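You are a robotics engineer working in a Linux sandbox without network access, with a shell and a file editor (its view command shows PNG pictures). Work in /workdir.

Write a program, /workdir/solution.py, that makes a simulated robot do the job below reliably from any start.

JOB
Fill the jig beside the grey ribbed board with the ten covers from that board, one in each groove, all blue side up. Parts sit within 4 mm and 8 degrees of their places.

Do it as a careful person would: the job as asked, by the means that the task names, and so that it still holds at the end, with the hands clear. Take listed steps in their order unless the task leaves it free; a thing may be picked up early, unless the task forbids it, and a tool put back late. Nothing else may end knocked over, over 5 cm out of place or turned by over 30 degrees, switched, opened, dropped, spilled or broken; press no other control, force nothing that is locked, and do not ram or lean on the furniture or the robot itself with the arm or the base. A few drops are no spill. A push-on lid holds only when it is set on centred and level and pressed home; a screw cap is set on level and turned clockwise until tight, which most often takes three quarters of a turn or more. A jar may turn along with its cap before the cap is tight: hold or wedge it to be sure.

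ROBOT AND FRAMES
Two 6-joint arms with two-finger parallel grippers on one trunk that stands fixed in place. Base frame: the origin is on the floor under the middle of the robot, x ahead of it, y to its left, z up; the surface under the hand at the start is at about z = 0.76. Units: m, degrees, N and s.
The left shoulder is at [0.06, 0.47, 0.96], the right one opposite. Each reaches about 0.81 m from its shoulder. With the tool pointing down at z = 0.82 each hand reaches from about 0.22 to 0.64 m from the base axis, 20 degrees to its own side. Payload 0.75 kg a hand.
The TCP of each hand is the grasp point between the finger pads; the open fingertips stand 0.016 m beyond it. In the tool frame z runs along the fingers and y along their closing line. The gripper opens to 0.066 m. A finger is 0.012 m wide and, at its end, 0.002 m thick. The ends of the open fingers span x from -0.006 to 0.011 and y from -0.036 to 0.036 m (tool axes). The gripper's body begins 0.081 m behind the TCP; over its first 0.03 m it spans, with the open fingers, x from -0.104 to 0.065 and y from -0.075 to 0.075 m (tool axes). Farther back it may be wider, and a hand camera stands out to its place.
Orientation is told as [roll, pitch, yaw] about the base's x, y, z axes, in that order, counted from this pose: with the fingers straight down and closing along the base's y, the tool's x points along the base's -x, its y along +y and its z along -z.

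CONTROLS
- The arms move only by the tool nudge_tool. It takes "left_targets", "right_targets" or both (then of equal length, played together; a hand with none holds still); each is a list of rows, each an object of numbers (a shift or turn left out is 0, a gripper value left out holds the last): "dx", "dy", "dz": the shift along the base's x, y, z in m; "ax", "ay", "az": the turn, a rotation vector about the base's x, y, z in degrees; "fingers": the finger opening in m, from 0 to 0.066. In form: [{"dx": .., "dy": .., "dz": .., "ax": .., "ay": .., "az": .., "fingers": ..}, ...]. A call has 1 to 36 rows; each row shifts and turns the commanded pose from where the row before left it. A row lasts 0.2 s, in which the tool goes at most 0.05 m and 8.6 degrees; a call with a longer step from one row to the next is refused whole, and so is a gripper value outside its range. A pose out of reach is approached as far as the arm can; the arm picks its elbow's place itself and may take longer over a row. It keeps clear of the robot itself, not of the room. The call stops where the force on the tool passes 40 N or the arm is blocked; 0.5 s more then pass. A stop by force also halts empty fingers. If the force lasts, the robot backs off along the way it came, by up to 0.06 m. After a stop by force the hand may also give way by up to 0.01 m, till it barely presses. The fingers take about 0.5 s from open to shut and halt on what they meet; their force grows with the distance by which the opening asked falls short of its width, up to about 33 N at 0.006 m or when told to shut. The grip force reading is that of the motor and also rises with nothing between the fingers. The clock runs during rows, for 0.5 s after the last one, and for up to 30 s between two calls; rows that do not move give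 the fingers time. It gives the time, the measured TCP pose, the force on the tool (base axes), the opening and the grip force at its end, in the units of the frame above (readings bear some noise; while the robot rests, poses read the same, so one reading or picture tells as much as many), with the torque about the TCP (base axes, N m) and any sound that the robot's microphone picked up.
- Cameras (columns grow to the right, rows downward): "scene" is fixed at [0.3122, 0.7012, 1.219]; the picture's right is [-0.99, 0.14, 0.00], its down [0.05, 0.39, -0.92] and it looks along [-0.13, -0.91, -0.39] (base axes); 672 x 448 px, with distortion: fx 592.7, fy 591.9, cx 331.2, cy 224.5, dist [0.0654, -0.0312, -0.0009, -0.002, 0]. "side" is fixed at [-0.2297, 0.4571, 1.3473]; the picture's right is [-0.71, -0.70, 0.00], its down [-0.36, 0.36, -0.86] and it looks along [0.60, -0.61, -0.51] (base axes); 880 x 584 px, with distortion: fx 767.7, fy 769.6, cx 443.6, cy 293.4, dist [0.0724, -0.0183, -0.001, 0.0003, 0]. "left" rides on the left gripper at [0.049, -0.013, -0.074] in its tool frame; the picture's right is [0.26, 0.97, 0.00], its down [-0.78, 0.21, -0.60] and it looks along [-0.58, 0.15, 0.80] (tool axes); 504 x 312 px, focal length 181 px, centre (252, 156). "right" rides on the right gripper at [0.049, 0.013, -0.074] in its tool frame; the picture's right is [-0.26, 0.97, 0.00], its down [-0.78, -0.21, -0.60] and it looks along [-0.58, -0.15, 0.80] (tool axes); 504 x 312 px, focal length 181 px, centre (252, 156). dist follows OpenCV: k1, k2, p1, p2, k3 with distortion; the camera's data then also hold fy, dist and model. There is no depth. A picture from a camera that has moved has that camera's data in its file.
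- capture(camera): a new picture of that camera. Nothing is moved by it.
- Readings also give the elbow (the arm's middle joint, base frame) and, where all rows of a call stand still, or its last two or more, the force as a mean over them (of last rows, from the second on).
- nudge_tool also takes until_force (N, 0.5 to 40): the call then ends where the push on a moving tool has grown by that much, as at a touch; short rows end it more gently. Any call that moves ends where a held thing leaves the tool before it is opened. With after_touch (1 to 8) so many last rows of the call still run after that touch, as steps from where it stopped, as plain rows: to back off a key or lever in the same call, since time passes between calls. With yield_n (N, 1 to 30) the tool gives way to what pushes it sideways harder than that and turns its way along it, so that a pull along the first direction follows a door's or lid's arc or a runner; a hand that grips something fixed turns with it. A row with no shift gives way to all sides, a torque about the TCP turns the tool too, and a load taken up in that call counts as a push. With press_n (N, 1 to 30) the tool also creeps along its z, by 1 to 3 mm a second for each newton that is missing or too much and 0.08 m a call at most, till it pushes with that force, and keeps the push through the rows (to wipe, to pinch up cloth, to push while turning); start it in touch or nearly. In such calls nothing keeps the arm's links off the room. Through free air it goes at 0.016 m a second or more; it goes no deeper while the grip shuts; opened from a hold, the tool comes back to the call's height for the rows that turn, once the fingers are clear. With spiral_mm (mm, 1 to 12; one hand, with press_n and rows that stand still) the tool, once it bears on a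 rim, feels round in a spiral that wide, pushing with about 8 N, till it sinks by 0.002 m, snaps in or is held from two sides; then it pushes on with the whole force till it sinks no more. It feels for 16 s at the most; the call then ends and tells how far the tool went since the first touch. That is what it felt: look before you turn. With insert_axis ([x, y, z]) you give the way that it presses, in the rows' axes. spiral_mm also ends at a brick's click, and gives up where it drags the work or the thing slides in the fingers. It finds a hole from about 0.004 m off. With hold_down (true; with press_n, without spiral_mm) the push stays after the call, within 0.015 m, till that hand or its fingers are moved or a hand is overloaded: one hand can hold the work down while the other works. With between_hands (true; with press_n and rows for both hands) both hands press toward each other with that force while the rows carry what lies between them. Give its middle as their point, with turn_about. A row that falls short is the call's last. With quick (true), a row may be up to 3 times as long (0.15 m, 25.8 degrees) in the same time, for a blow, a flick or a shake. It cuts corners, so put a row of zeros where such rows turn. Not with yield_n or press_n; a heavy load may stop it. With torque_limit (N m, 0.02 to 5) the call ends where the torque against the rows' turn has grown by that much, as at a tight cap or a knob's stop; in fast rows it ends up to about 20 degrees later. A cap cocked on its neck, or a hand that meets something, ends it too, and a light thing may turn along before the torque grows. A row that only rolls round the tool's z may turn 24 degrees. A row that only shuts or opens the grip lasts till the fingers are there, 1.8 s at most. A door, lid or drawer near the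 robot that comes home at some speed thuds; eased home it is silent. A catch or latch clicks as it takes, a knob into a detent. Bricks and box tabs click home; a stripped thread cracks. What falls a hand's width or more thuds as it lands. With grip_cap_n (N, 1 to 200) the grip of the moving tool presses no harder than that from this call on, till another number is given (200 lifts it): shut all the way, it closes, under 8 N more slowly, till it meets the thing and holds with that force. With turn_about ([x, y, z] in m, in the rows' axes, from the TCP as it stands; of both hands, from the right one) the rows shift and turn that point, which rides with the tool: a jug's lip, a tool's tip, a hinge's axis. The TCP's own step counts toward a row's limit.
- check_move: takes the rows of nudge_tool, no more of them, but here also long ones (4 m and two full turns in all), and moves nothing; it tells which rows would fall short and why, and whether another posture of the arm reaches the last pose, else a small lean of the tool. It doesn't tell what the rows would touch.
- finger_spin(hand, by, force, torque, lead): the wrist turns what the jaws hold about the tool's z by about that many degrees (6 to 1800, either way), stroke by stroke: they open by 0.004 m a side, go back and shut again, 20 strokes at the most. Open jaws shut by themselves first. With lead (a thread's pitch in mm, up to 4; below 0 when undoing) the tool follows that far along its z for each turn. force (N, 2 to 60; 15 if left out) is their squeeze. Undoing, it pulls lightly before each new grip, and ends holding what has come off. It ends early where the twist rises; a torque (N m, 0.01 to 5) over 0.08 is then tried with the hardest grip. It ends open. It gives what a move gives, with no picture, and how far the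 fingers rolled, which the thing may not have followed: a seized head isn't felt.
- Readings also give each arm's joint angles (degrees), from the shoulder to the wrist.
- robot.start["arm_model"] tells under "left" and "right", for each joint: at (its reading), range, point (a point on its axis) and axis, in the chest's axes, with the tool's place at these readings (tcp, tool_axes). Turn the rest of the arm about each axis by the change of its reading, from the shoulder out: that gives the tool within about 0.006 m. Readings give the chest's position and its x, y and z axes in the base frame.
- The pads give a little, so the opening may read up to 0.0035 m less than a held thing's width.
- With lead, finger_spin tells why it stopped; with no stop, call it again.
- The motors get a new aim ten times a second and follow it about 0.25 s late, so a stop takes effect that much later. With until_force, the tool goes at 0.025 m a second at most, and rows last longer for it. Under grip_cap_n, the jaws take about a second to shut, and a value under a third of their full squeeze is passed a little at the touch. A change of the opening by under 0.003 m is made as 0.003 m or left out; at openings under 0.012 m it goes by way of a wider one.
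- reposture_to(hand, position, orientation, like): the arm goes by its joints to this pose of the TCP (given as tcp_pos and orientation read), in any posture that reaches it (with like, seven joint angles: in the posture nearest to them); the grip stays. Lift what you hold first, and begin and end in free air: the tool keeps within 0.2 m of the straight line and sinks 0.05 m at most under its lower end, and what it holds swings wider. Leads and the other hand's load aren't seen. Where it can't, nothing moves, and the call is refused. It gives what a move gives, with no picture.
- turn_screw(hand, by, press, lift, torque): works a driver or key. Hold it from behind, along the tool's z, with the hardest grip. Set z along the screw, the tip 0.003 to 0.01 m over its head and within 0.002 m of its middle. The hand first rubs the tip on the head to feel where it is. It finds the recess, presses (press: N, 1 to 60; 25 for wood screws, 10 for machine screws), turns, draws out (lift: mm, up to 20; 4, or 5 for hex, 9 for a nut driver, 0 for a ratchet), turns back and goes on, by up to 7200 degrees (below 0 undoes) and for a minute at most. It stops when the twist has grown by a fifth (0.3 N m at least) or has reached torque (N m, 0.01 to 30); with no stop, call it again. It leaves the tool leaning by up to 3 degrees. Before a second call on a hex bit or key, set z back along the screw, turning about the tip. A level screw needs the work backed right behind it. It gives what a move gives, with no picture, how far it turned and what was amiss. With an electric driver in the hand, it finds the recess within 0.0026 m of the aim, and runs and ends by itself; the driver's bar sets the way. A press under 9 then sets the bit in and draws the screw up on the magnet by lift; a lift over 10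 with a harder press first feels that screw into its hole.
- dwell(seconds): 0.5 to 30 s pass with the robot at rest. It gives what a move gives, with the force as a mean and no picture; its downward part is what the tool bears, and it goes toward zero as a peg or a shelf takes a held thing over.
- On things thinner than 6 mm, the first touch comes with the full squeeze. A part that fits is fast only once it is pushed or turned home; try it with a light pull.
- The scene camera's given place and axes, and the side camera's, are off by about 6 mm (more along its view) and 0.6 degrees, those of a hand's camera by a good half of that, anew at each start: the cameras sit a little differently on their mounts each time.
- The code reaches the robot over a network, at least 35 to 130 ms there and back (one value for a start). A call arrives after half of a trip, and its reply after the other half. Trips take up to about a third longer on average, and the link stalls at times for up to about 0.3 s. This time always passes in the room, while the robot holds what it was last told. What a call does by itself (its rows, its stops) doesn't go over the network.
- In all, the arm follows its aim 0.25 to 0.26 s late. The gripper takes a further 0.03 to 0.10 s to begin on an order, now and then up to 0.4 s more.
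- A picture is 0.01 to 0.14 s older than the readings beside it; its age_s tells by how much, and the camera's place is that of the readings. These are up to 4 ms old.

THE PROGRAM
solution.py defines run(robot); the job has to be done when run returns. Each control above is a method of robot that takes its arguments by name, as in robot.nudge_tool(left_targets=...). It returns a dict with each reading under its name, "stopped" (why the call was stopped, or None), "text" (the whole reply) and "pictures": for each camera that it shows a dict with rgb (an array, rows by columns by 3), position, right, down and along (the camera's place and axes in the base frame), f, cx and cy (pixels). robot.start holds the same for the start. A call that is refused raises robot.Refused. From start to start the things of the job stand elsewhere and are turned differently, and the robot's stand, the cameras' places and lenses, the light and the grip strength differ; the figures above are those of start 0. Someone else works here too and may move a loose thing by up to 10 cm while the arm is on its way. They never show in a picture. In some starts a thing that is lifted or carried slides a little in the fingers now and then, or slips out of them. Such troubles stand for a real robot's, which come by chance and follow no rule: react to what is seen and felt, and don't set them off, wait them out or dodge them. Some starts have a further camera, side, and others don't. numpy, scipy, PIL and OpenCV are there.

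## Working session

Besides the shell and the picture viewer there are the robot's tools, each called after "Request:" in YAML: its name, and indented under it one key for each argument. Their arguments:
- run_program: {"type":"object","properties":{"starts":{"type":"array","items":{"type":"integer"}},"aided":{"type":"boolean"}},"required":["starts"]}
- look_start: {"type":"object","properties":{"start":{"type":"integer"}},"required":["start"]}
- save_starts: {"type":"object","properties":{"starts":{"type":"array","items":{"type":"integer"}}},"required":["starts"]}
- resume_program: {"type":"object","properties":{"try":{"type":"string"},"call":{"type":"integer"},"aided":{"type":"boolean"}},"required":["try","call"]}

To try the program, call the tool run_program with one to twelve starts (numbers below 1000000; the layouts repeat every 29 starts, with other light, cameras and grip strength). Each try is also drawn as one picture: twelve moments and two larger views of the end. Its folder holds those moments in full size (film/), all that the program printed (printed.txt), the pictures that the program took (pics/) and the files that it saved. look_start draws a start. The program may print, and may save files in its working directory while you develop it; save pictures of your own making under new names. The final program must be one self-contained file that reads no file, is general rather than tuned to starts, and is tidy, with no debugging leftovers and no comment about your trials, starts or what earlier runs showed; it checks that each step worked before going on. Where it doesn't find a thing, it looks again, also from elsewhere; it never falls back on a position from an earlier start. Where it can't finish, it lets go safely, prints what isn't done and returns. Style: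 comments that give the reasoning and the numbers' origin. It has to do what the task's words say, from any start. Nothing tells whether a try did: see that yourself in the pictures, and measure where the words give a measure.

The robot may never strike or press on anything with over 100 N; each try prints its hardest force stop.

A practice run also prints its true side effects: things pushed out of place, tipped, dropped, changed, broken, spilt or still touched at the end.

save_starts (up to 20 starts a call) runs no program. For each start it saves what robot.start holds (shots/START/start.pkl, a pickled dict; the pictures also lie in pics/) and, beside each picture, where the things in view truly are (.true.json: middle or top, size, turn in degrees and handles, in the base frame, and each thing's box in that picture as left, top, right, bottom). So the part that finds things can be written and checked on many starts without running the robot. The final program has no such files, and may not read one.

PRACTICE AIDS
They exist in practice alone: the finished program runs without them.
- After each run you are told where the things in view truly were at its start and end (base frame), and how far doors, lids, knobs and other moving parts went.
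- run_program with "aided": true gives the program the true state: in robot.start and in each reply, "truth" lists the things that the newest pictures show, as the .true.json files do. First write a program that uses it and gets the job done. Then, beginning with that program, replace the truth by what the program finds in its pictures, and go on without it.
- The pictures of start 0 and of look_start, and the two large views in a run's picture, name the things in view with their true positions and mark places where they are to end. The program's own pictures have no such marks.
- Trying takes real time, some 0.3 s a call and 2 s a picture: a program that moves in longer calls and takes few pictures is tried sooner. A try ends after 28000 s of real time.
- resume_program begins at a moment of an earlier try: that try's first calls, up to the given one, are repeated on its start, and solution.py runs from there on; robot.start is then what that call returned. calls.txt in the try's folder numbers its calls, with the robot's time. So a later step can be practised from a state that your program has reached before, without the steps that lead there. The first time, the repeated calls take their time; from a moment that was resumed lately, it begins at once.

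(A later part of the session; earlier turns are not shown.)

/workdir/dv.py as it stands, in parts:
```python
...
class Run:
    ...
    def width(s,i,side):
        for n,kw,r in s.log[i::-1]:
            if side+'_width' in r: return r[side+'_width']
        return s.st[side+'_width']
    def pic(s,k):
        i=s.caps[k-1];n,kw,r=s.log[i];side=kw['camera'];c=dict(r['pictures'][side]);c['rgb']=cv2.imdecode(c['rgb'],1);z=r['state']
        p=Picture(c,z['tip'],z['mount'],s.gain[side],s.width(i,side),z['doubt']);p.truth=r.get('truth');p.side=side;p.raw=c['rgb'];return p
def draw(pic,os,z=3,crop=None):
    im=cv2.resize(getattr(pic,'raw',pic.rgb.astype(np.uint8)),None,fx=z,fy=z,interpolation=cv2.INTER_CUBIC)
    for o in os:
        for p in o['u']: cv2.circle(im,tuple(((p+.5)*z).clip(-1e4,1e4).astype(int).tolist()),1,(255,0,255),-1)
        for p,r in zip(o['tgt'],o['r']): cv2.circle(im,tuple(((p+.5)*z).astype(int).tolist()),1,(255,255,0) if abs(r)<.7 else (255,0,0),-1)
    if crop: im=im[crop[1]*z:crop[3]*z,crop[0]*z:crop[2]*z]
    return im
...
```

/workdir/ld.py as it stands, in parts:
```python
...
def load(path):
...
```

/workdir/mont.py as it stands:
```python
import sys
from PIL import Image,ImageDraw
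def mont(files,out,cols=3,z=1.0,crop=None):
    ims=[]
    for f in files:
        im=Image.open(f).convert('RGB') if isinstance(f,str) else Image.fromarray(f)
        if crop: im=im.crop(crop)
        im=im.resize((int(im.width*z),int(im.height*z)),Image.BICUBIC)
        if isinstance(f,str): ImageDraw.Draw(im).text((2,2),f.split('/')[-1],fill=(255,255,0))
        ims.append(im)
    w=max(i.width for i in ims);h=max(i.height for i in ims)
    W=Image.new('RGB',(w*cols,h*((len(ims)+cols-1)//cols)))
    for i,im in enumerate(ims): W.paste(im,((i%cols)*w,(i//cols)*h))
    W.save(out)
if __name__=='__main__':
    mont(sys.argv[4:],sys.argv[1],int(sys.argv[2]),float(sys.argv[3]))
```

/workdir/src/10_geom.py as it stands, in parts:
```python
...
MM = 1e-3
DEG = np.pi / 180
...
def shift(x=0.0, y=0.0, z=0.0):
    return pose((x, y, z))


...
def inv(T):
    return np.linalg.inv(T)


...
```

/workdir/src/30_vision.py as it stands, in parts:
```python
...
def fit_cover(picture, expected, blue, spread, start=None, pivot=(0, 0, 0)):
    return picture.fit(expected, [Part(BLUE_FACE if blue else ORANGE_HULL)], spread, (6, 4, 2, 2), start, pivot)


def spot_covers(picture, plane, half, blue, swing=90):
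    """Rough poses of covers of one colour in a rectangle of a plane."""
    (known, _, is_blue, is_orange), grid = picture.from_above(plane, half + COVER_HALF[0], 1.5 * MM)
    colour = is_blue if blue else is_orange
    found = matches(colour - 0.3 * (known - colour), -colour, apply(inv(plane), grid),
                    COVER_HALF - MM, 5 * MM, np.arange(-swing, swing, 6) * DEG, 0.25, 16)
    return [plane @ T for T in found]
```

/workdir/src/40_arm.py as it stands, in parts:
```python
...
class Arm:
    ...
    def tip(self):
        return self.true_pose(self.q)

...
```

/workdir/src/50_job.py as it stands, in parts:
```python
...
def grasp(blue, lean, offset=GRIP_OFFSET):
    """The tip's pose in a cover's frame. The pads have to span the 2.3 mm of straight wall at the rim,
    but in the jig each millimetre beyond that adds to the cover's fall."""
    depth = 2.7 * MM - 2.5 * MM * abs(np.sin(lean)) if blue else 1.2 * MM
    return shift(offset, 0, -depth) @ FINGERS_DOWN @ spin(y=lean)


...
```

```bash
cd /workdir && grep -n "RELEASE\|FALL\|DROP\|depth" src_015/50_job.py | head -20; sed -n '/def fill/,/def put_down/p' src_015/50_job.py; cat sm.py; cat dv.py; ls runs | tail -30
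```

```text
9:RELEASE_WIDTH = 15.5 * MM
30:        depth = -COVER_THICK if self.blue else COVER_THICK
31:        return apply(self.pose, [[x, y, z] for x in (-33 * MM, 33 * MM) for y in (-7 * MM, 7 * MM) for z in (0, depth)])
37:    depth = 2.7 * MM - 2.5 * MM * abs(np.sin(lean)) if blue else 1.2 * MM
38:    return shift(offset, 0, -depth) @ FINGERS_DOWN @ spin(y=lean)
382:        return shift(z=max(below + 2 * MM - fingertips(tip, RELEASE_WIDTH)[:, 2].min(), 1.5 * MM)) @ tip
386:        arm.set_fingers(RELEASE_WIDTH)
503:                    arm.set_fingers(HANDOVER_WIDTH if level else max(arm.width, RELEASE_WIDTH))
    def fill(self, arm, groove, way):
        """Only 2 mm are left between seated covers, too little for a finger. So the cover is let go
        with its belly in the groove's mouth and the fingertips just above its neighbours."""
        def target():
            return self.release_pose(arm, self.seat(groove) @ (HALF_TURN if way else np.eye(4)), JIG_TOP + SEAT)

        note("fill", arm.side, groove, way)  # DEV
        arm.go(shift(z=HOVER) @ target())
        for attempt in range(9):
            picture = self.look(arm)
            if not self.see_jig(arm, picture, self.jig, 0.04) and not self.see_jig(arm, picture, self.jig, 0.13):
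                self.seek(self.see_jig, self.jig[:2, 3], arm)
                return
            tip = target()
            if arm.effort(tip, FULL_REACH) == np.inf:
                return
            miss = gap(np.eye(4), inv(self.seat(groove)) @ arm.tip @ inv(tip) @ self.seat(groove))
            note("  miss", miss / np.repeat([MM, DEG], 3), "fall", round(((tip @ arm.held.pose)[2, 3] - JIG_TOP - SEAT) / MM, 1))  # DEV
            if (np.abs(miss) < np.r_[2.2 * MM, 1.2 * MM, 1.0 * MM, 4 * DEG, 4 * DEG, 1.5 * DEG] * (1 + attempt / 10)).all():
                break
            if np.linalg.norm(miss[:2]) < 12 * MM and np.linalg.norm(miss[3:]) < 8 * DEG:
                arm.settle(tip, [1.7 * MM, 0.9 * MM, 0.7 * MM])
            else:
                arm.go(shift(z=HOVER) @ tip)
        else:
            raise Setback("the cover doesn't come to its groove")
        self.let_go(arm)
        picture = arm.look()
        if not (self.see_jig(arm, picture, self.jig, 0.04) and self.is_seated(picture, groove)):
            raise Setback("a cover doesn't sit in its groove")
        self.filled[groove] = True

    def put_down(self, arm, place):
"""sm.py RUN.. : short account of runs; the last true state of the jig (aided)"""
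from dv import *
import glob,re
names=sorted(n.split('/')[1] for a in sys.argv[1:] for n in glob.glob(f'runs/{a}*'))
for name in names:
    txt=[l for l in open(f'runs/{name}/printed.txt').read().splitlines() if l.strip()]
    R=Run(name);jig=None;cov=None
    for n,kw,r in R.log:
        tr=r.get('truth') or []
        for t in tr:
            if 'number eight' in t['name']: jig=pose(t['centre'],(0,0,t['yaw']*DEG));cov=[t for t in tr if 'moulded' in t['name']]
    ok=None
    if cov:
        P=[(*(apply(inv(jig),t['centre'])/MM),t['tilt']) for t in cov];P=np.array([p for p in P if abs(p[0])<40 and abs(p[1])<90]).reshape(-1,4)
        ok=(len(P),'max x',np.abs(P[:,0]).max(initial=0).round(1),'z',P[:,2].max(initial=0).round(1),'tilt',P[:,3].max(initial=0))
    print('==',name,len(R.log),'calls',len(R.caps),'pics',*(ok or []))
    at=''
    for l in txt:
        m=re.match(r'\[(\d+)\]',l)
        if m: at=m[1]
        if not m or 'straighten' in l or 'inject' in l: print('  ',at,l[:150])
"""offline helpers on top of the current sources"""
import pickle,sys
for _f in ('10_geom','30_vision','40_arm','50_job'): exec(open(f'/workdir/src/{_f}.py').read())
from mont import mont
np.set_printoptions(precision=2,suppress=True,linewidth=200)
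QUIET=[True]
def note(*a):
    if not QUIET[0]: print(*a)
def trace(p): pass
class Run:
    def __init__(s,name):
        s.st,s.log=pickle.load(open(f'/workdir/runs/{name}/log.pkl','rb'))
        s.caps=[i for i,(n,kw,r) in enumerate(s.log) if n=='capture']
        s.gain={k:white_balance(s.st['pictures'][k]['rgb']) for k in ('left','right')}
    def width(s,i,side):
        for n,kw,r in s.log[i::-1]:
            if side+'_width' in r: return r[side+'_width']
        return s.st[side+'_width']
    def pic(s,k):
        i=s.caps[k-1];n,kw,r=s.log[i];side=kw['camera'];c=dict(r['pictures'][side]);c['rgb']=cv2.imdecode(c['rgb'],1);z=r['state']
        p=Picture(c,z['tip'],z['mount'],s.gain[side],s.width(i,side),z['doubt']);p.truth=r.get('truth');p.side=side;p.raw=c['rgb'];return p
def draw(pic,os,z=3,crop=None):
    im=cv2.resize(getattr(pic,'raw',pic.rgb.astype(np.uint8)),None,fx=z,fy=z,interpolation=cv2.INTER_CUBIC)
    for o in os:
        for p in o['u']: cv2.circle(im,tuple(((p+.5)*z).clip(-1e4,1e4).astype(int).tolist()),1,(255,0,255),-1)
        for p,r in zip(o['tgt'],o['r']): cv2.circle(im,tuple(((p+.5)*z).astype(int).tolist()),1,(255,255,0) if abs(r)<.7 else (255,0,0),-1)
    if crop: im=im[crop[1]*z:crop[3]*z,crop[0]*z:crop[2]*z]
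    return im
def cls(p):
    c=p.classes;return (c[...,:1]*128+c[...,1:2]*[-128,30,-128]+c[...,2:3]*[-128,-60,127]+c[...,3:]*[127,0,-128]).astype(np.uint8)
U=np.repeat([MM,DEG],3)
009_start15
009_start24
009_start27
009_start3
009_start30
011_start0
012_start0
013_start0
013_start3
014_start0
014_start3
015_start1
015_start2
015_start4
015_start5
015_start6
015_start7
016_start2
016_start4
016_start6
016_start7
017_start2
017_start6
018_start6
019_start2
019_start4
019_start6
019_start7
019_start8
019_start9
```

```bash
cd /workdir && cat k1.py k9.py tr.py th.py lg.py pv.py
```

```text
"""board fits: plate alone against plate + covers, compared with a rigid fit of everything at its true place"""
from dv import *
import time
def truth_state(R):
    """for every capture: the latest truth of board, jig and covers"""
    out={};tr={};k=0
    for t in R.st.get('truth') or []: upd(tr,t)
    for i,(n,kw,r) in enumerate(R.log):
        for t in r.get('truth') or []: upd(tr,t)
        if n=='capture':
            k+=1;out[k]=dict(tr,covers=[t for t in r.get('truth') or [] if 'moulded' in t['name']])
    return out
def upd(tr,t):
    if 'number eight' in t['name']: tr['jig']=pose((*t['centre'][:2],JIG_TOP),(0,0,t['yaw']*DEG))
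    if t['name']=='ribbed board' and t['centre'][1]<.3: tr['board']=pose((*t['centre'][:2],BOARD_TOP),(0,0,t['yaw']*DEG))
def hide_held(R,k,p):
    w=R.width(R.caps[k-1],p.side)
    if 8.5*MM<w<12.6*MM: p.hide(apply(p.tip,[[x,y,z] for x in(-30*MM,48*MM) for y in(-8*MM,8*MM) for z in(-6*MM,4*MM)]));return True
def ht(p,f,top):
    """height of the tip over a fitted top and the tilt"""
    X=inv(f.pose)@p.tip
    return np.r_[(X[2,3]+top-p.tip[2,3])/MM,np.cross(f.pose[:3,2],[0,0,1])[:2]/DEG]
if __name__=='__main__':
  for name in sys.argv[1:]:
    R=Run(name);S=truth_state(R)
    for k in S:
        p=R.pic(k);B=S[k]['board']
        if p.tip[2,2]>-.5 or not within(B,BOARD_HALF,p.tip[:3,3]) or p.tip[2,3]>.83 or hide_held(R,k,p): continue
        p.doubt=np.hypot(p.doubt,[2.2*MM,1.8*DEG])
        parts=[resting_part(inv(B)@pose((*t['centre'][:2],BOARD_TOP+(t['tilt']<90)*COVER_THICK),(0,0,t['yaw']*DEG)),t['tilt']<90) for t in S[k]['covers'] if within(B,BOARD_HALF,t['centre']) and t['tilt'] in(0,180) and t['centre'][2]<.7745]
        fs=find_boards(p,B,.04,40)
        f0=max(fs,key=lambda f:f.count) if fs else None
        t0=time.time();pv=apply(inv(B),p.tip[:3,3]);sp=p.spread(20*MM,6*DEG)
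        f1=p.fit(B,[Part(BOARD_PLATE)]+parts,sp,(7,4,2,2),like_pose(f0.pose,B) if f0 else B,pv);t0=time.time()-t0
        f2=p.fit(B,parts,sp,(2,2),f1.pose,pv) if parts else f1
        f2=p.fit(B,[q._replace(place=q.place@g.pose) for q,g in zip(parts,f1.parts[1:])],sp,(2,2),f1.pose,pv) if parts else f1
        print(name[4:],k,p.side[0],len(parts),'plate',f0 and (f0.count,round(f0.share,2),ht(p,f0,BOARD_TOP).round(1),round(f0.doubt[2]/MM,1)),'joint',f1.count,round(f1.share,2),ht(p,f1,BOARD_TOP).round(1),round(f1.doubt[2]/MM,1),'covers',ht(p,f2,BOARD_TOP).round(1),round(f2.doubt[2]/MM,1),p.debug['grow'][4:].round(2))
from dv import *
ims=[]
def first_after(R,c): return min(j+1 for j,i in enumerate(R.caps) if i>=c)
for name,c in (('019_start4',176),('019_start7',99),('019_start8',170),('014_start0',None),('019_start6',405),('019_start2',289)):
    R=Run(name);k=13 if c is None else first_after(R,c);p=R.pic(k);print(name,k)
    sl=(slice(0,170),slice(120,390))
    r,g,b=np.moveaxis(cv2.GaussianBlur(p.rgb,(0,0),.7),-1,0)
    h=(g-b)/np.maximum(r-b,1);o=p.classes[...,3]>0;m=np.median(h[sl][o[sl]]);print(m)
    im=np.where(o,128+(h-m)*600,0).clip(0,255).astype(np.uint8)
    ims+=[p.raw[sl],np.dstack([im]*3)[sl]]
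mont(ims,'v/k2.png',cols=4,z=1.45)
"""tr.py RUN: true cover poses in the jig frame whenever they change (aided runs)"""
from dv import *
R=Run(sys.argv[1]);last={};jig=None
for i,(n,kw,r) in enumerate(R.log):
    for t in r.get('truth') or []:
        if 'jig number eight' in t['name'] or (jig is None and 'jig' in t['name']): jig=pose(t['centre'],(0,0,t['yaw']*DEG))
    for t in r.get('truth') or []:
        if 'moulded' in t['name'] and jig is not None:
            x,y,z=apply(inv(jig),t['centre'])/MM
            if abs(x)<40 and abs(y)<90 and z<10.5:
                g=int(np.abs(GROOVES/MM-y).argmin());v=(round(float(x),1),round(float(y-GROOVES[g]/MM),1),round(float(z),1),t['yaw'],t['tilt'])
                if last.get(g)!=v: print(i+1,n,'groove',g,v);last[g]=v
"""th.py RUN a b: the held cover's truth next to the readings"""
from dv import *
R=Run(sys.argv[1]);last=dict(R.st)
for i,(n,kw,r) in enumerate(R.log):
    last.update({k:v for k,v in r.items() if k.startswith(('left_','right_'))})
    if not int(sys.argv[2])<=i+1<=int(sys.argv[3]): continue
    side='left' if 'left_targets' in kw or 'left' in (kw.get('hand'),kw.get('camera')) else 'right'
    tcp=np.array(last[side+'_tcp_pos']);C=[t for t in r.get('truth') or [] if 'moulded' in t['name']]
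    t=min(C,key=lambda t:np.linalg.norm(t['centre']-tcp),default=None)
    rows=kw.get(side+'_targets',[])
    print(i+1,n[:7],side[0],len(rows),rows[0].get('fingers','') if rows else '',r.get('t'),tcp*1e3,last[side+'_orientation'],last[side+'_width'],last[side+'_gripper_force'],t and (np.array(t['centre'])*1e3-tcp*1e3,t['yaw'],t['tilt']),(r.get('stopped') or '')[:60])
"""lg.py RUN a b : the calls a..b (1-based count as in notes)"""
import sys,pickle,numpy as np
st,log=pickle.load(open(f'runs/{sys.argv[1]}/log.pkl','rb'))
for i in range(int(sys.argv[2]),int(sys.argv[3])+1):
    n,kw,r=log[i-1]
    if n=='capture': print(i,'capture',kw['camera']); continue
    side='left' if 'left_targets' in kw or kw.get('hand')=='left' else 'right'
    rows=kw.get(side+'_targets',[])
    print(i,n,side,len(rows),'f',rows[0].get('fingers') if rows else None,'t',r.get('t'),r.get(side+'_tcp_pos'),r.get(side+'_orientation'),'w',r.get(side+'_width'),r.get(side+'_gripper_force'),'F',r.get(side+'_wrist_force'),r.get('stopped'), r['text'][-150:] if len(sys.argv)>4 else '')
"""pv.py RUN n1 n2 ... : montage of the program's pictures (1-based)."""
import sys,pickle,cv2,numpy as np
from mont import mont
run=sys.argv[1]; st,log=pickle.load(open(f'runs/{run}/log.pkl','rb'))
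P=[cv2.imdecode(r['pictures'][kw['camera']]['rgb'],1) for n,kw,r in log if n=='capture']
z=float(sys.argv[2]); ims=[]
for a in sys.argv[3:]:
    im=P[int(a)-1].copy(); cv2.putText(im,a,(3,14),0,.5,(255,255,0),1); ims.append(im)
mont(ims,'v/pv.png',cols=min(len(ims),max(1,int(1600/(504*z)))),z=z)
```

```bash
cd /workdir && grep . runs/019_start4/printed.txt | awk -F'[][]' '($2>=298 && $2<=345) || $2==""' | grep -v "band\|  level" | tail -48 | cut -c1-220; python3 th.py 019_start4 304 324 | cut -c1-200
```

```text
[329] put left [277.9  40.2 771. ]
[331]   picture 109 left
[331]    held [ 0.3  0.   0.  -0.   0.2  0. ] tip in cover [ 9.2  0.1 -1.2] 35 0.97 [0.2 0.2 0.7 1.  1.3 0.4]
[331]   board [356.3  80.8 771. ] -87.7
[332]    settle 0 [-16.5  -2.8 -20.7]
[333]    settle 1 [1.3 1.3 0.7]
[339]   picture 110 right
[342]   picture 111 right
Traceback (most recent call last):
  File "solution.py", line 1426, in run
    try: _run(spy)
         ~~~~^^^^^
  File "solution.py", line 1400, in run
    Job(robot).work()
    ~~~~~~~~~~~~~~~^^
  File "solution.py", line 1381, in work
    if self.step():
       ~~~~~~~~~^^
  File "solution.py", line 1359, in step
    self.take_stock()
    ~~~~~~~~~~~~~~~^^
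  File "solution.py", line 1018, in take_stock
    self.inspect_jig()
    ~~~~~~~~~~~~~~~~^^
  File "solution.py", line 996, in inspect_jig
    picture = self.view_jig(0, 0.1)
  File "solution.py", line 979, in view_jig
  File "solution.py", line 959, in seek
    viewer, picture = self.overview(point, 0.12 if arm else 0.23, arm)
                      ~~~~~~~~~~~~~^^^^^^^^^^^^^^^^^^^^^^^^^^^^^^^^^^^
  File "solution.py", line 952, in overview
    arm.go(view, None if arm.held else OPEN)
    ~~~~~~^^^^^^^^^^^^^^^^^^^^^^^^^^^^^^^^^^
  File "solution.py", line 715, in go
    self.run_up(goal, width, before=path)
    ~~~~~~~~~~~^^^^^^^^^^^^^^^^^^^^^^^^^^
  File "solution.py", line 724, in run_up
  File "solution.py", line 655, in play
  File "solution.py", line 1417, in call
    d = f(**kw)
Refused: row 13 steps farther than a row can; nothing moved
cpu 41.343616918
304 nudge_t l 36  781.3 [361.2  76.9 916.6] [-88.7, 3.0, -1.2] 0.0122 20.9 (array([-26.2, -15.9, -15.6]), 178.0, 96) 
305 nudge_t l 12  784.3 [361.   77.2 903.1] [-89.0, 2.8, -0.9] 0.0122 20.7 (array([-27. , -16.2, -15.1]), 178.0, 95) 
306 capture l 0  None [361.   77.2 903.1] [-89.0, 2.8, -0.9] 0.0122 20.7 (array([-27. , -16.2, -15.1]), 178.0, 95) 
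307 nudge_t r 36 0.045 792.3 [333.2 -50.9 919.5] [-87.1, 9.3, -179.4] 0.0448 0.0 (array([  0.8, 111.9, -32.5]), 178.0, 95) 
308 nudge_t r 13  795.5 [332.3 -43.4 900.6] [-87.0, 3.9, 177.6] 0.0448 0.1 (array([  1.7, 104.4, -13.6]), 178.0, 95) 
309 nudge_t r 12  798.6 [334.7  -0.3 899.5] [-86.9, 3.9, 177.3] 0.0448 0.0 (array([ -0.7,  61.3, -12.5]), 178.0, 95) 
310 capture r 0  None [334.7  -0.3 899.5] [-86.9, 3.9, 177.3] 0.0448 0.0 (array([ -0.7,  61.3, -12.5]), 178.0, 95) 
311 nudge_t r 13  802.0 [291.5  30.8 880.4] [-87.3, 8.8, 178.7] 0.0448 0.0 (array([42.5, 30.2,  6.6]), 178.0, 95) 
312 capture r 0  None [291.5  30.8 880.4] [-87.3, 8.8, 178.7] 0.0448 0.0 (array([42.5, 30.2,  6.6]), 178.0, 95) 
313 nudge_t r 12  805.3 [290.2  56.4 880.1] [-87.5, 7.8, 178.8] 0.0448 0.1 (array([42.8,  4.6,  6.9]), 178.0, 95) 
314 nudge_t r 12  808.3 [290.   57.  879.1] [-87.6, 7.7, 178.8] 0.0448 0.0 (array([43. ,  4. ,  7.9]), 178.0, 95) 
315 nudge_t r 13  811.5 [289.9  56.6 882.2] [-87.7, 7.8, 178.8] 0.0448 0.0 (array([43.1,  4.4,  4.8]), 178.0, 95) 
316 nudge_t r 3 0.0 813.0 [290.7  57.3 884.2] [-88.0, 8.0, 178.8] 0.0 14.8 (array([43.3,  5.7,  0.8]), 173.0, 96) 
317 nudge_t r 3 0.045 814.4 [290.9  57.5 883.4] [-87.8, 8.1, 178.8] 0.0451 0.0 (array([43.1,  5.5,  1.6]), 173.0, 95) 
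318 nudge_t r 5  816.0 [290.8   9.2 883.5] [-87.8, 8.1, 178.8] 0.0451 0.0 (array([43.2, 53.8,  1.5]), 173.0, 95) 
319 nudge_t l 5  817.6 [361.2 127.5 903.7] [-88.9, 2.9, -0.9] 0.0122 20.9 (array([-27.2, -15.5, -15.7]), 173.0, 95) 
320 nudge_t l 36  825.5 [318.1  54.7 849.2] [14.0, 1.8, 80.7] 0.0122 21.6 (array([ -8.1, -19.7, -15.2]), -105.0, 167) 
321 nudge_t l 16  828.8 [312.9  35.5 841.1] [0.9, -0.2, 97.4] 0.0122 20.9 (array([ -3.9, -22.5, -13.1]), -90.0, 173) 
322 capture l 0  None [312.9  35.5 841.1] [0.9, -0.2, 97.4] 0.0122 20.9 (array([ -3.9, -22.5, -13.1]), -90.0, 173) 
323 nudge_t l 36  835.1 [332.8  42.3 839.7] [-2.7, -0.4, -20.6] 0.0122 20.8 (array([-12.8,  -5.3, -13.7]), 152.0, 177) stopped in row 28 (left hand): the arm was blocked (hand on 
324 repostu l 0  836.0 [332.2  42.3 839.2] [-2.8, -0.4, -21.0] 0.0122 20.7 (array([-13.2,  -5.3, -14.2]), 151.0, 177) 
```

```bash
cd /workdir && grep . runs/019_start4/printed.txt | awk -F'[][]' '($2>=296 && $2<=316)' | grep -v "band\|  level" | cut -c1-220; python3 - <<'E'
from dv import *
R=Run('019_start4');ks=[j+1 for j,i in enumerate(R.caps) if i+1 in (306,310,312)];print(ks)
mont([R.pic(k).raw for k in ks],'v/pv.png',cols=3,z=1)
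E
```

```text
[297]   picture 101 left
[297]   board [366.4  62.  771. ] -87.6
[297]     cover False [404.2 103.4 771.2] 91 57 0.98
[297]   away [-1.2 12.7 -3.2 -0.4  0.6 -1.1]
[299]   picture 102 left
[299]   board [364.6  62.1 771. ] -87.7
[299]     cover False [402.4 103.3 771.1] 91 58 1.0
[299]   away [ 1.5 -0.3 -0.2 -0.3 -0.  -0.2]
[300]    settle 0 [ 0.2 -0.3  0.3]
[301]   shut 0.0122 [ 0.2 -0.4  0.3]
[303]   picture 103 left
[303]    held [ 0.1 -0.   0.1  0.  -0.7 -0.1] tip in cover [ 8.7  0.  -1.7] 34 0.97 [0.2 0.2 0.7 1.  1.5 0.4]
[303] turn over left
[306]   picture 104 left
[306]    held [ 0.  -0.2  0.4 -0.   1.6 -0.3] tip in cover [ 8.8  0.3 -1.7] 30 0.86 [0.2 0.2 0.7 1.  1.5 0.4]
[309]    settle 0 [1.5 1.9 0.2]
[310]   picture 105 right
[310]   face [43.2 19.2  5.1 -0.6 -0.6  4.8] 51 0.88 [1.7 0.1 3.3 2.7 2.1 0.3]
[311]    settle 0 [-0.3  0.3 -0.2]
[312]   picture 106 right
[312]   face [ 2.6 -1.1 -6.3 -0.2 -0.3 -0.9] 38 0.66 [0.3 0.2 1.3 2.6 1.6 0.3]
[313]    settle 0 [ 0.3  2.  -0.7]
[314]    settle 1 [-0.1  2.9 -0.2]
[315]    settle 2 [ 0.1 -0.3 -0.6]
[104, 105, 106]
```

View /workdir/v/pv.png

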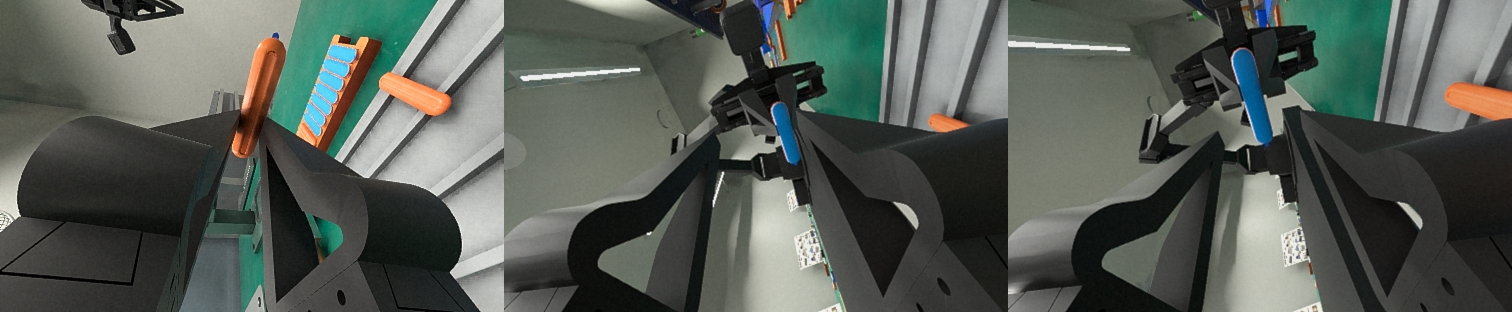

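```bash
cd /workdir && cat > m1.py <<'E'
from dv import *
import glob
# all taker pictures: fit the face from several starts with a wide prior
ims=[]
for name in sys.argv[1:]:
    R=Run(name)
    for k in range(1,len(R.caps)+1):
        i=R.caps[k-1];z=R.log[i][2]['state']
        if z['tip'][2,2]<-.5 or R.width(i,R.log[i][1]['camera'])<.03: continue
        p=R.pic(k);res=[]
        for d in (55,45,20,28,12):
            face=p.tip@shift(z=d*MM)@inv(grasp(True,0,10*MM)@shift(z=4*MM))
            for T in spot_covers(p,face,np.full(2,45*MM),True,18)[:1]:
                f=fit_cover(p,face,True,np.array([25*MM,25*MM,12*MM,3*DEG,4*DEG,6*DEG]),T)
                res.append((f.count,round(f.share,2),(inv(f.pose)@p.tip)[:3,3]/MM,f.doubt[2]/MM,p.debug))
        if not res: print(name,k,'none');continue
        res.sort(key=lambda r:-r[0]);print(name,k,i+1,*[f'{r[0]} {r[1]} {r[2].round(1)} {r[3]:.1f} |' for r in res[:3]])
        if name=='019_start4' and k in(105,106): ims.append(draw(p,[res[0][4]],5,(190,35,310,175)))
mont(ims,'v/pv.png',cols=2,z=1)
E
python3 m1.py 019_start4 019_start9 019_start2 | cut -c1-200
```

```text
019_start4 105 310 50 0.86 [-35.5 -14.6  44. ] 3.3 | 50 0.86 [-35.4 -14.6  43.1] 3.3 | 49 0.84 [-35.4 -14.5  41.4] 3.3 |
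019_start4 106 312 48 0.83 [ 8.   2.4 20.8] 2.0 | 46 0.79 [ 7.7  2.6 24.2] 2.2 | 44 0.76 [ 7.2  2.7 26.6] 2.3 |
019_start4 110 none
019_start4 111 none
019_start2 72 237 55 0.95 [-18.1  -2.1  51.2] 3.2 | 54 0.93 [-18.7  -2.3  49.1] 3.2 | 53 0.91 [-18.   -2.2  51.9] 3.2 |
019_start2 73 239 53 0.91 [12.2 -0.4 18.1] 1.5 | 52 0.9 [12.3 -0.3 18.2] 1.5 | 51 0.88 [12.1 -0.2 21.8] 1.7 |
```

View /workdir/v/pv.png

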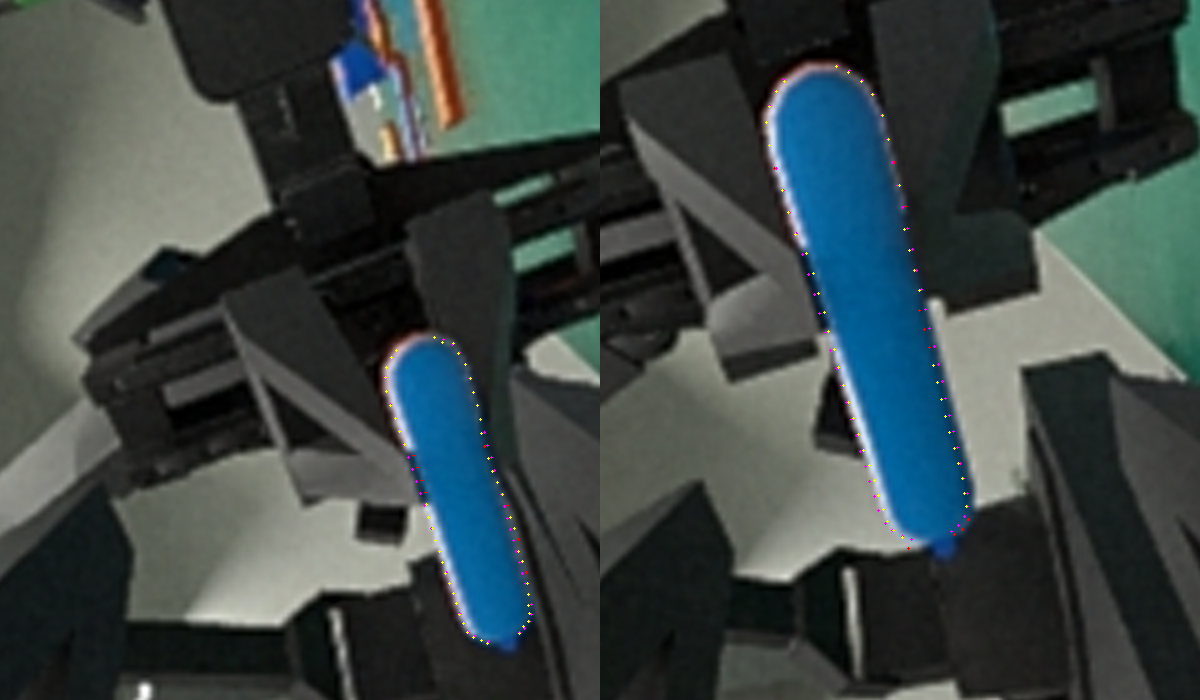

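```bash
cd /workdir && python3 - <<'E'
from dv import *
R=Run('019_start4')
for i in range(316,342):
    n,kw,r=R.log[i]
    if n=='capture':continue
    side='left' if 'left_targets' in kw or kw.get('hand')=='left' else 'right'
    if side=='right' or i in(322,323): print(i+1,n[:5],side,len(kw.get(side+'_targets',[])),r.get(side+'_joint angles'),r.get(side+'_orientation'),r.get(side+'_tcp_pos'),(r['stopped'] or '')[:100])
print(R.st['arm_model']['right']['range'])
print(R.log[337][2]['text'][:700])
E
```

```text
317 nudge right 3 [55.5, 41.0, 0.0, 107.6, 142.0, 62.0, 100.6] [-87.8, 8.1, 178.8] [0.2909, 0.0575, 0.8834] 
318 nudge right 5 [51.2, 37.5, 0.0, 117.0, 139.2, 67.9, 98.2] [-87.8, 8.1, 178.8] [0.2908, 0.0092, 0.8835] 
323 nudge left 36 [56.7, 36.9, 0.0, 77.7, 2.2, 63.5, 35.2] [-2.7, -0.4, -20.6] [0.3328, 0.0423, 0.8397] stopped in row 28 (left hand): the arm was blocked (hand on the other arm); the commanded pose is no
324 repos left 0 [56.7, 36.9, 0.0, 77.8, 2.3, 63.4, 34.7] [-2.8, -0.4, -21.0] [0.3322, 0.0423, 0.8392] 
325 nudge right 3 [56.3, 37.4, 0.0, 118.1, 136.0, 68.2, 95.3] [-86.4, 11.4, -172.7] [0.2331, 0.0224, 0.8768] 
326 nudge right 6 [57.0, 35.9, 0.0, 126.1, 129.7, 71.9, 90.4] [-83.6, 13.3, -164.1] [0.1837, -0.0118, 0.8612] 
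337 nudge right 36 [57.4, 35.4, 0.0, 126.5, 129.5, 72.0, 89.9] [-83.7, 13.9, -163.5] [0.1786, -0.0122, 0.8635] 
338 nudge right 6 [57.4, 35.4, 0.0, 126.5, 129.6, 72.0, 89.9] [-83.7, 13.9, -163.5] [0.1786, -0.0121, 0.8636] 
340 nudge right 36 [57.4, 35.4, 0.0, 126.5, 129.6, 72.0, 89.9] [-83.7, 13.9, -163.5] [0.1785, -0.0121, 0.8637] 
341 nudge right 32 [57.5, 35.4, 0.0, 126.5, 129.6, 72.0, 89.9] [-83.7, 13.9, -163.5] [0.1785, -0.012, 0.8638] 
[[-175.0, 175.0], [-104.0, 70.0], [0.0, 0.0], [2.0, 178.0], [-175.0, 175.0], [-105.0, 126.0], [-175.0, 175.0]]
t: 866.4
left_tcp_pos: [0.3129, 0.3826, 1.0302]
left_orientation: [1.9, 3.5, 0.1]
left_wrist_force: [1.3, -1.0, -3.8]
left_wrist_torque: [-0.11, -0.15, 0.0]
left_width: 0.0141
left_gripper_force: 0.0
left_joint angles: [19.5, -14.4, 0.0, 111.2, -0.6, 87.1, 19.5]
left_elbow: [0.044, 0.4762, 1.2649]
right_tcp_pos: [0.1786, -0.0121, 0.8636]
right_orientation: [-83.7, 13.9, -163.5]
right_wrist_force: [2.1, 0.2, -2.7]
right_wrist_torque: [0.03, 0.01, 0.08]
right_width: 0.0659
right_gripper_force: 0.2
right_joint angles: [57.4, 35.4, 0.0, 126.5, 129.6, 72.0, 89.9]
right_elbow: [0.18, -0.2831, 1.17]
right hand out of reach, approached as far as the arm can: row 1 (row 1: the arm would meet the robo
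```

```bash
cd /workdir && python3 - <<'E'
from dv import *
import glob,re,collections
R=Run('019_start4')
for i in (322,324,325,336): print(i+1,R.log[i][2]['stopped'],'|',R.log[i][2]['text'].split('right_elbow')[1][25:500])
# how often replies carry extra remarks, in all recent runs
c=collections.Counter()
for d in sorted(glob.glob('runs/01[4-9]*')):
    R=Run(d[5:])
    for n,kw,r in R.log:
        if n=='capture':continue
        t=r['text'].split('right_elbow')[-1].split('\n')[1:]
        for l in t:
            if not l.startswith('chest'): c[re.sub(r'[-\d.]+','#',l)[:130]]+=1
for k,v in c.most_common(25): print(v,k)
E
```

```text
323 stopped in row 28 (left hand): the arm was blocked (hand on the other arm); the commanded pose is now the measured one | 
left joints allow a turn about the tool's z of: [210.0, -140.0]
chest position: [0.0, -0.0001, 0.9601]
chest axes: [[1.0, 0.0, 0.0], [0.0, 1.0, 0.0], [0.0, 0.0, 1.0]]
stops so far: 1
stopped in row 28 (left hand): the arm was blocked (hand on the other arm); the commanded pose is now the measured one
325 None | 9]
right joints allow a turn about the tool's z of: [80.0, 0.0]
chest position: [0.0, -0.0001, 0.9601]
chest axes: [[1.0, 0.0, 0.0], [0.0, 1.0, 0.0], [0.0, 0.0, 1.0]]
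stops so far: 1
326 None | ]
right joints allow a turn about the tool's z of: [0.0, 0.0]
chest position: [0.0, -0.0001, 0.9601]
chest axes: [[1.0, 0.0, 0.0], [0.0, 1.0, 0.0], [0.0, 0.0, 1.0]]
stops so far: 1
337 None | ight hand out of reach, approached as far as the arm can: row 1 (row 1: the arm would meet the robot's body; short by 0.014 m and 2.0 degrees)
right joints allow a turn about the tool's z of: [0.0, 0.0]
chest position: [0.0, -0.0001, 0.9601]
chest axes: [[1.0, 0.0, 0.0], [0.0, 1.0, 0.0], [0.0, 0.0, 1.0]]
stops so far: 1Traceback (most recent call last):
  File "<stdin>", line 8, in <module>
  File "/workdir/dv.py", line 14, in __init__
    s.gain={k:white_balance(s.st['pictures'][k]['rgb']) for k in ('left','right')}
                            ~~~~~~~~~~~~~~~~^^^
KeyError: 'left'
```

```bash
cd /workdir && python3 - <<'E'
import glob,re,collections,pickle
c=collections.Counter()
for d in sorted(glob.glob('runs/01[3459]*')):
    st,log=pickle.load(open(d+'/log.pkl','rb'))
    for n,kw,r in log:
        if n=='capture':continue
        for l in r['text'].split('\n'):
            if not re.match(r'(t:|left_|right_|chest|stops so)',l) and 'joints allow' not in l: c[re.sub(r'[-\d.]+','#',l)[:170]]+=1
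for k,v in c.most_common(14): print(v,k)
E
grep . runs/019_start2/printed.txt | awk -F'[][]' '($2>=86 && $2<=96)' | grep -v "band\|  level" | cut -c1-200
```

```text
7 stopped in row # (left hand): the held thing left the tool; the commanded pose is now the measured one
4 right hand out of reach, approached as far as the arm can: row # (row #: the arm would meet the robot's body; short by # m and # degrees)
3 stopped in row # (right hand): the held thing left the tool; the commanded pose is now the measured one
3 heard: thud
1 heard: thud, thud
1 left hand out of reach, approached as far as the arm can: row # (row #: the arm would meet the other arm; short by # m and # degrees)
1 stopped in row # (left hand): the arm was blocked (hand on the other arm); the commanded pose is now the measured one
[88]   picture 27 right
[88]   board [327.   59.3 771. ] 82.1
[88]     cover True [398.8   9.1 776.2] -103 57 0.98
[88]   away [ 2.  -1.7  0.6  0.6 -0.3  0.2]
[89]    settle 0 [ 1.1 -2.4  1.6]
[90]    settle 1 [ 1.4 -0.5  0.2]
[91]   shut 0.0 [ 2.8 -0.8 -2.9]
[95]   picture 28 right
[95]   board [327.3  59.5 771. ] 82.1
[95]     cover True [401.    9.7 776. ] -115 58 1.0
[95]   away [ 0.1 -2.5 -0.5 -0.   0.1 12.5]
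```

```bash
cd /workdir && cat > m2.py <<'E'
import glob,pickle,numpy as np,sys
np.set_printoptions(precision=1,suppress=True,linewidth=200)
N=0
for d in sorted(sum([glob.glob(f'runs/{a}*') for a in sys.argv[1:]],[])):
    st,log=pickle.load(open(d+'/log.pkl','rb'))
    for i,(n,kw,r) in enumerate(log):
        if n!='nudge_tool':continue
        s='left' if 'left_targets' in kw else 'right';rows=kw[s+'_targets']
        if rows[0].get('fingers')==0 and log[i-1][0]=='nudge_tool':
            p=log[i-1][2];N+=1
            dz=np.array(r[s+'_tcp_pos'])-p[s+'_tcp_pos']
            if np.linalg.norm(dz)>.0012 and abs(r[s+'_orientation'][0])<45: print(d[5:],i+1,s[0],dz*1e3,'dq',np.delete(np.array(r[s+'_joint angles'])-p[s+'_joint angles'],2),'q',np.delete(r[s+'_joint angles'],2),'w',r[s+'_width'],'F',p[s+'_wrist_force'],r[s+'_wrist_force'],round(r['t']-p['t'],1))
print(N)
E
python3 m2.py 015 019; grep . runs/019_start2/printed.txt | awk -F'[][]' '($2>=86 && $2<=91)' | grep "band" | cut -c1-200
```

```text
015_start5 72 r [0.2 0.6 2. ] dq [ 0.  -0.1 -0.4  0.1  0.2  0. ] q [ 54.4  61.9  40.1   2.6  65.1 155.8] w 0.0122 F [-5.5, -7.4, -1.0] [-5.9, -9.2, 0.8] 1.4
015_start5 76 r [0.4 0.7 1.2] dq [ 0.   0.  -0.1  0.   0.   0. ] q [ 54.4  61.7  40.7   2.6  64.7 155.9] w 0.0122 F [-3.2, -3.1, 0.8] [-6.3, -8.8, 0.2] 1.3
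015_start5 82 r [0.5 0.6 1. ] dq [ 0.   0.  -0.3  0.   0.1  0. ] q [ 54.4  61.4  41.2   2.6  64.3 156. ] w 0.0122 F [-7.2, -9.8, 1.8] [-3.8, -5.0, 2.3] 1.3
015_start6 61 l [-1.  -1.7  0.6] dq [ 0.   0.   0.   1.1 -0.1 -1.1] q [ 44.6  28.  109.7  36.6  31.1 -74.2] w 0.012 F [-0.1, -0.4, -0.4] [2.2, -3.2, 0.0] 1.4
015_start6 185 r [ 0.5  1.3 -0.2] dq [ 0.   0.   0.   0.  -0.4  0. ] q [ 65.7  51.7  60.   -2.3  68.8 151.7] w 0.012 F [-3.9, -9.3, 0.0] [1.4, 2.6, 2.5] 1.4
015_start7 255 r [0.6 0.5 4.2] dq [ 0.  -0.4  0.  -0.1  0.2  0. ] q [ 68.6  50.8  60.6   0.3  67.7 -24. ] w 0.0027 F [-1.4, 0.0, 1.5] [0.4, 1.1, 7.2] 1.4
015_start7 347 l [ 0.4 -0.2  2.3] dq [ 0.  -0.1 -0.2 -0.1  0.3  0. ] q [  57.9   64.3   34.    -0.9   77.7 -139. ] w 0.0 F [3.2, -7.0, -0.2] [-2.2, 2.8, 0.3] 1.7
015_start7 405 r [0.2 1.6 4.3] dq [ 0.1 -0.5  0.  -0.1 -0.1  0. ] q [ 68.5  51.4  59.4   0.5  68.9 -21.4] w 0.0039 F [-1.0, -3.6, -0.4] [1.3, 2.6, 7.0] 1.5
019_start2 91 r [-0.2  0.9  3.2] dq [-0.1 -0.4  0.   0.2  0.1 -0.2] q [ 54.   49.6  64.    1.3  56.9 156.1] w 0.0 F [-1.2, -3.3, 0.4] [-1.5, -1.2, 2.1] 1.4
019_start2 132 r [ 1.2 -0.3  0.9] dq [ 0.   0.  -0.3 -0.4  0.2  0. ] q [ 67.6  54.3  56.5   1.7  49.8 -13.5] w 0.0117 F [-3.1, -8.7, -0.1] [-1.5, -5.3, 1.7] 1.4
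019_start6 55 r [ 0.3 -0.2  1.3] dq [ 0.1 -0.3  0.  -1.4  0.   1.6] q [ 51.6  14.2 138.7  55.   13.   88.1] w 0.0046 F [1.2, 1.9, -1.1] [-0.8, -1.4, 8.3] 1.9
019_start6 116 l [-0.5 -2.   0.5] dq [ 0.   0.   0.1  1.1 -0.1 -1.1] q [ 45.6  27.6 109.5  32.5  30.9 -69.9] w 0.012 F [0.2, 0.1, -0.3] [2.5, -2.7, 1.0] 1.4
019_start6 165 r [ 0.3 -1.  -0.9] dq [-0.1  0.   0.1 -0.2 -0.2  0. ] q [45.1 48.1 68.8 17.9 67.6 69.6] w 0.0 F [-3.7, -1.9, 3.1] [2.9, 2.8, 1.1] 1.3
019_start6 396 l [-1.4 -1.3  0.9] dq [ 0.1 -0.1  0.1  0.1 -0.1  0.2] q [59.  58.3 46.5 -0.1 64.2 19.6] w 0.004 F [5.7, -9.6, 4.3] [-0.8, -1.5, 1.8] 1.4
019_start6 404 l [ 0.2 -0.5  1.1] dq [ 0.  -0.1  0.1  0.   0.   0. ] q [61.8 50.5 64.  -2.3 41.6 12.5] w 0.0 F [-1.1, 1.4, -0.3] [0.3, -1.4, 0.8] 1.4
156
[87]      band right [-2.9 -3.   6.8  2.6 -3.3 -2. ] [-1.1 13.4 -0.8 -1.7  3.2 -1.8]
[89]      band right [ 1.9  0.3  2.6  2.6 -5.2 -1.9] [-3.1 11.2  4.   0.1  0.9 -3.2]
[90]      band right [ 1.5  2.  -4.  -1.6  1.5  0.8] [-2.4 11.4  5.   1.2 -1.2 -4. ]
```

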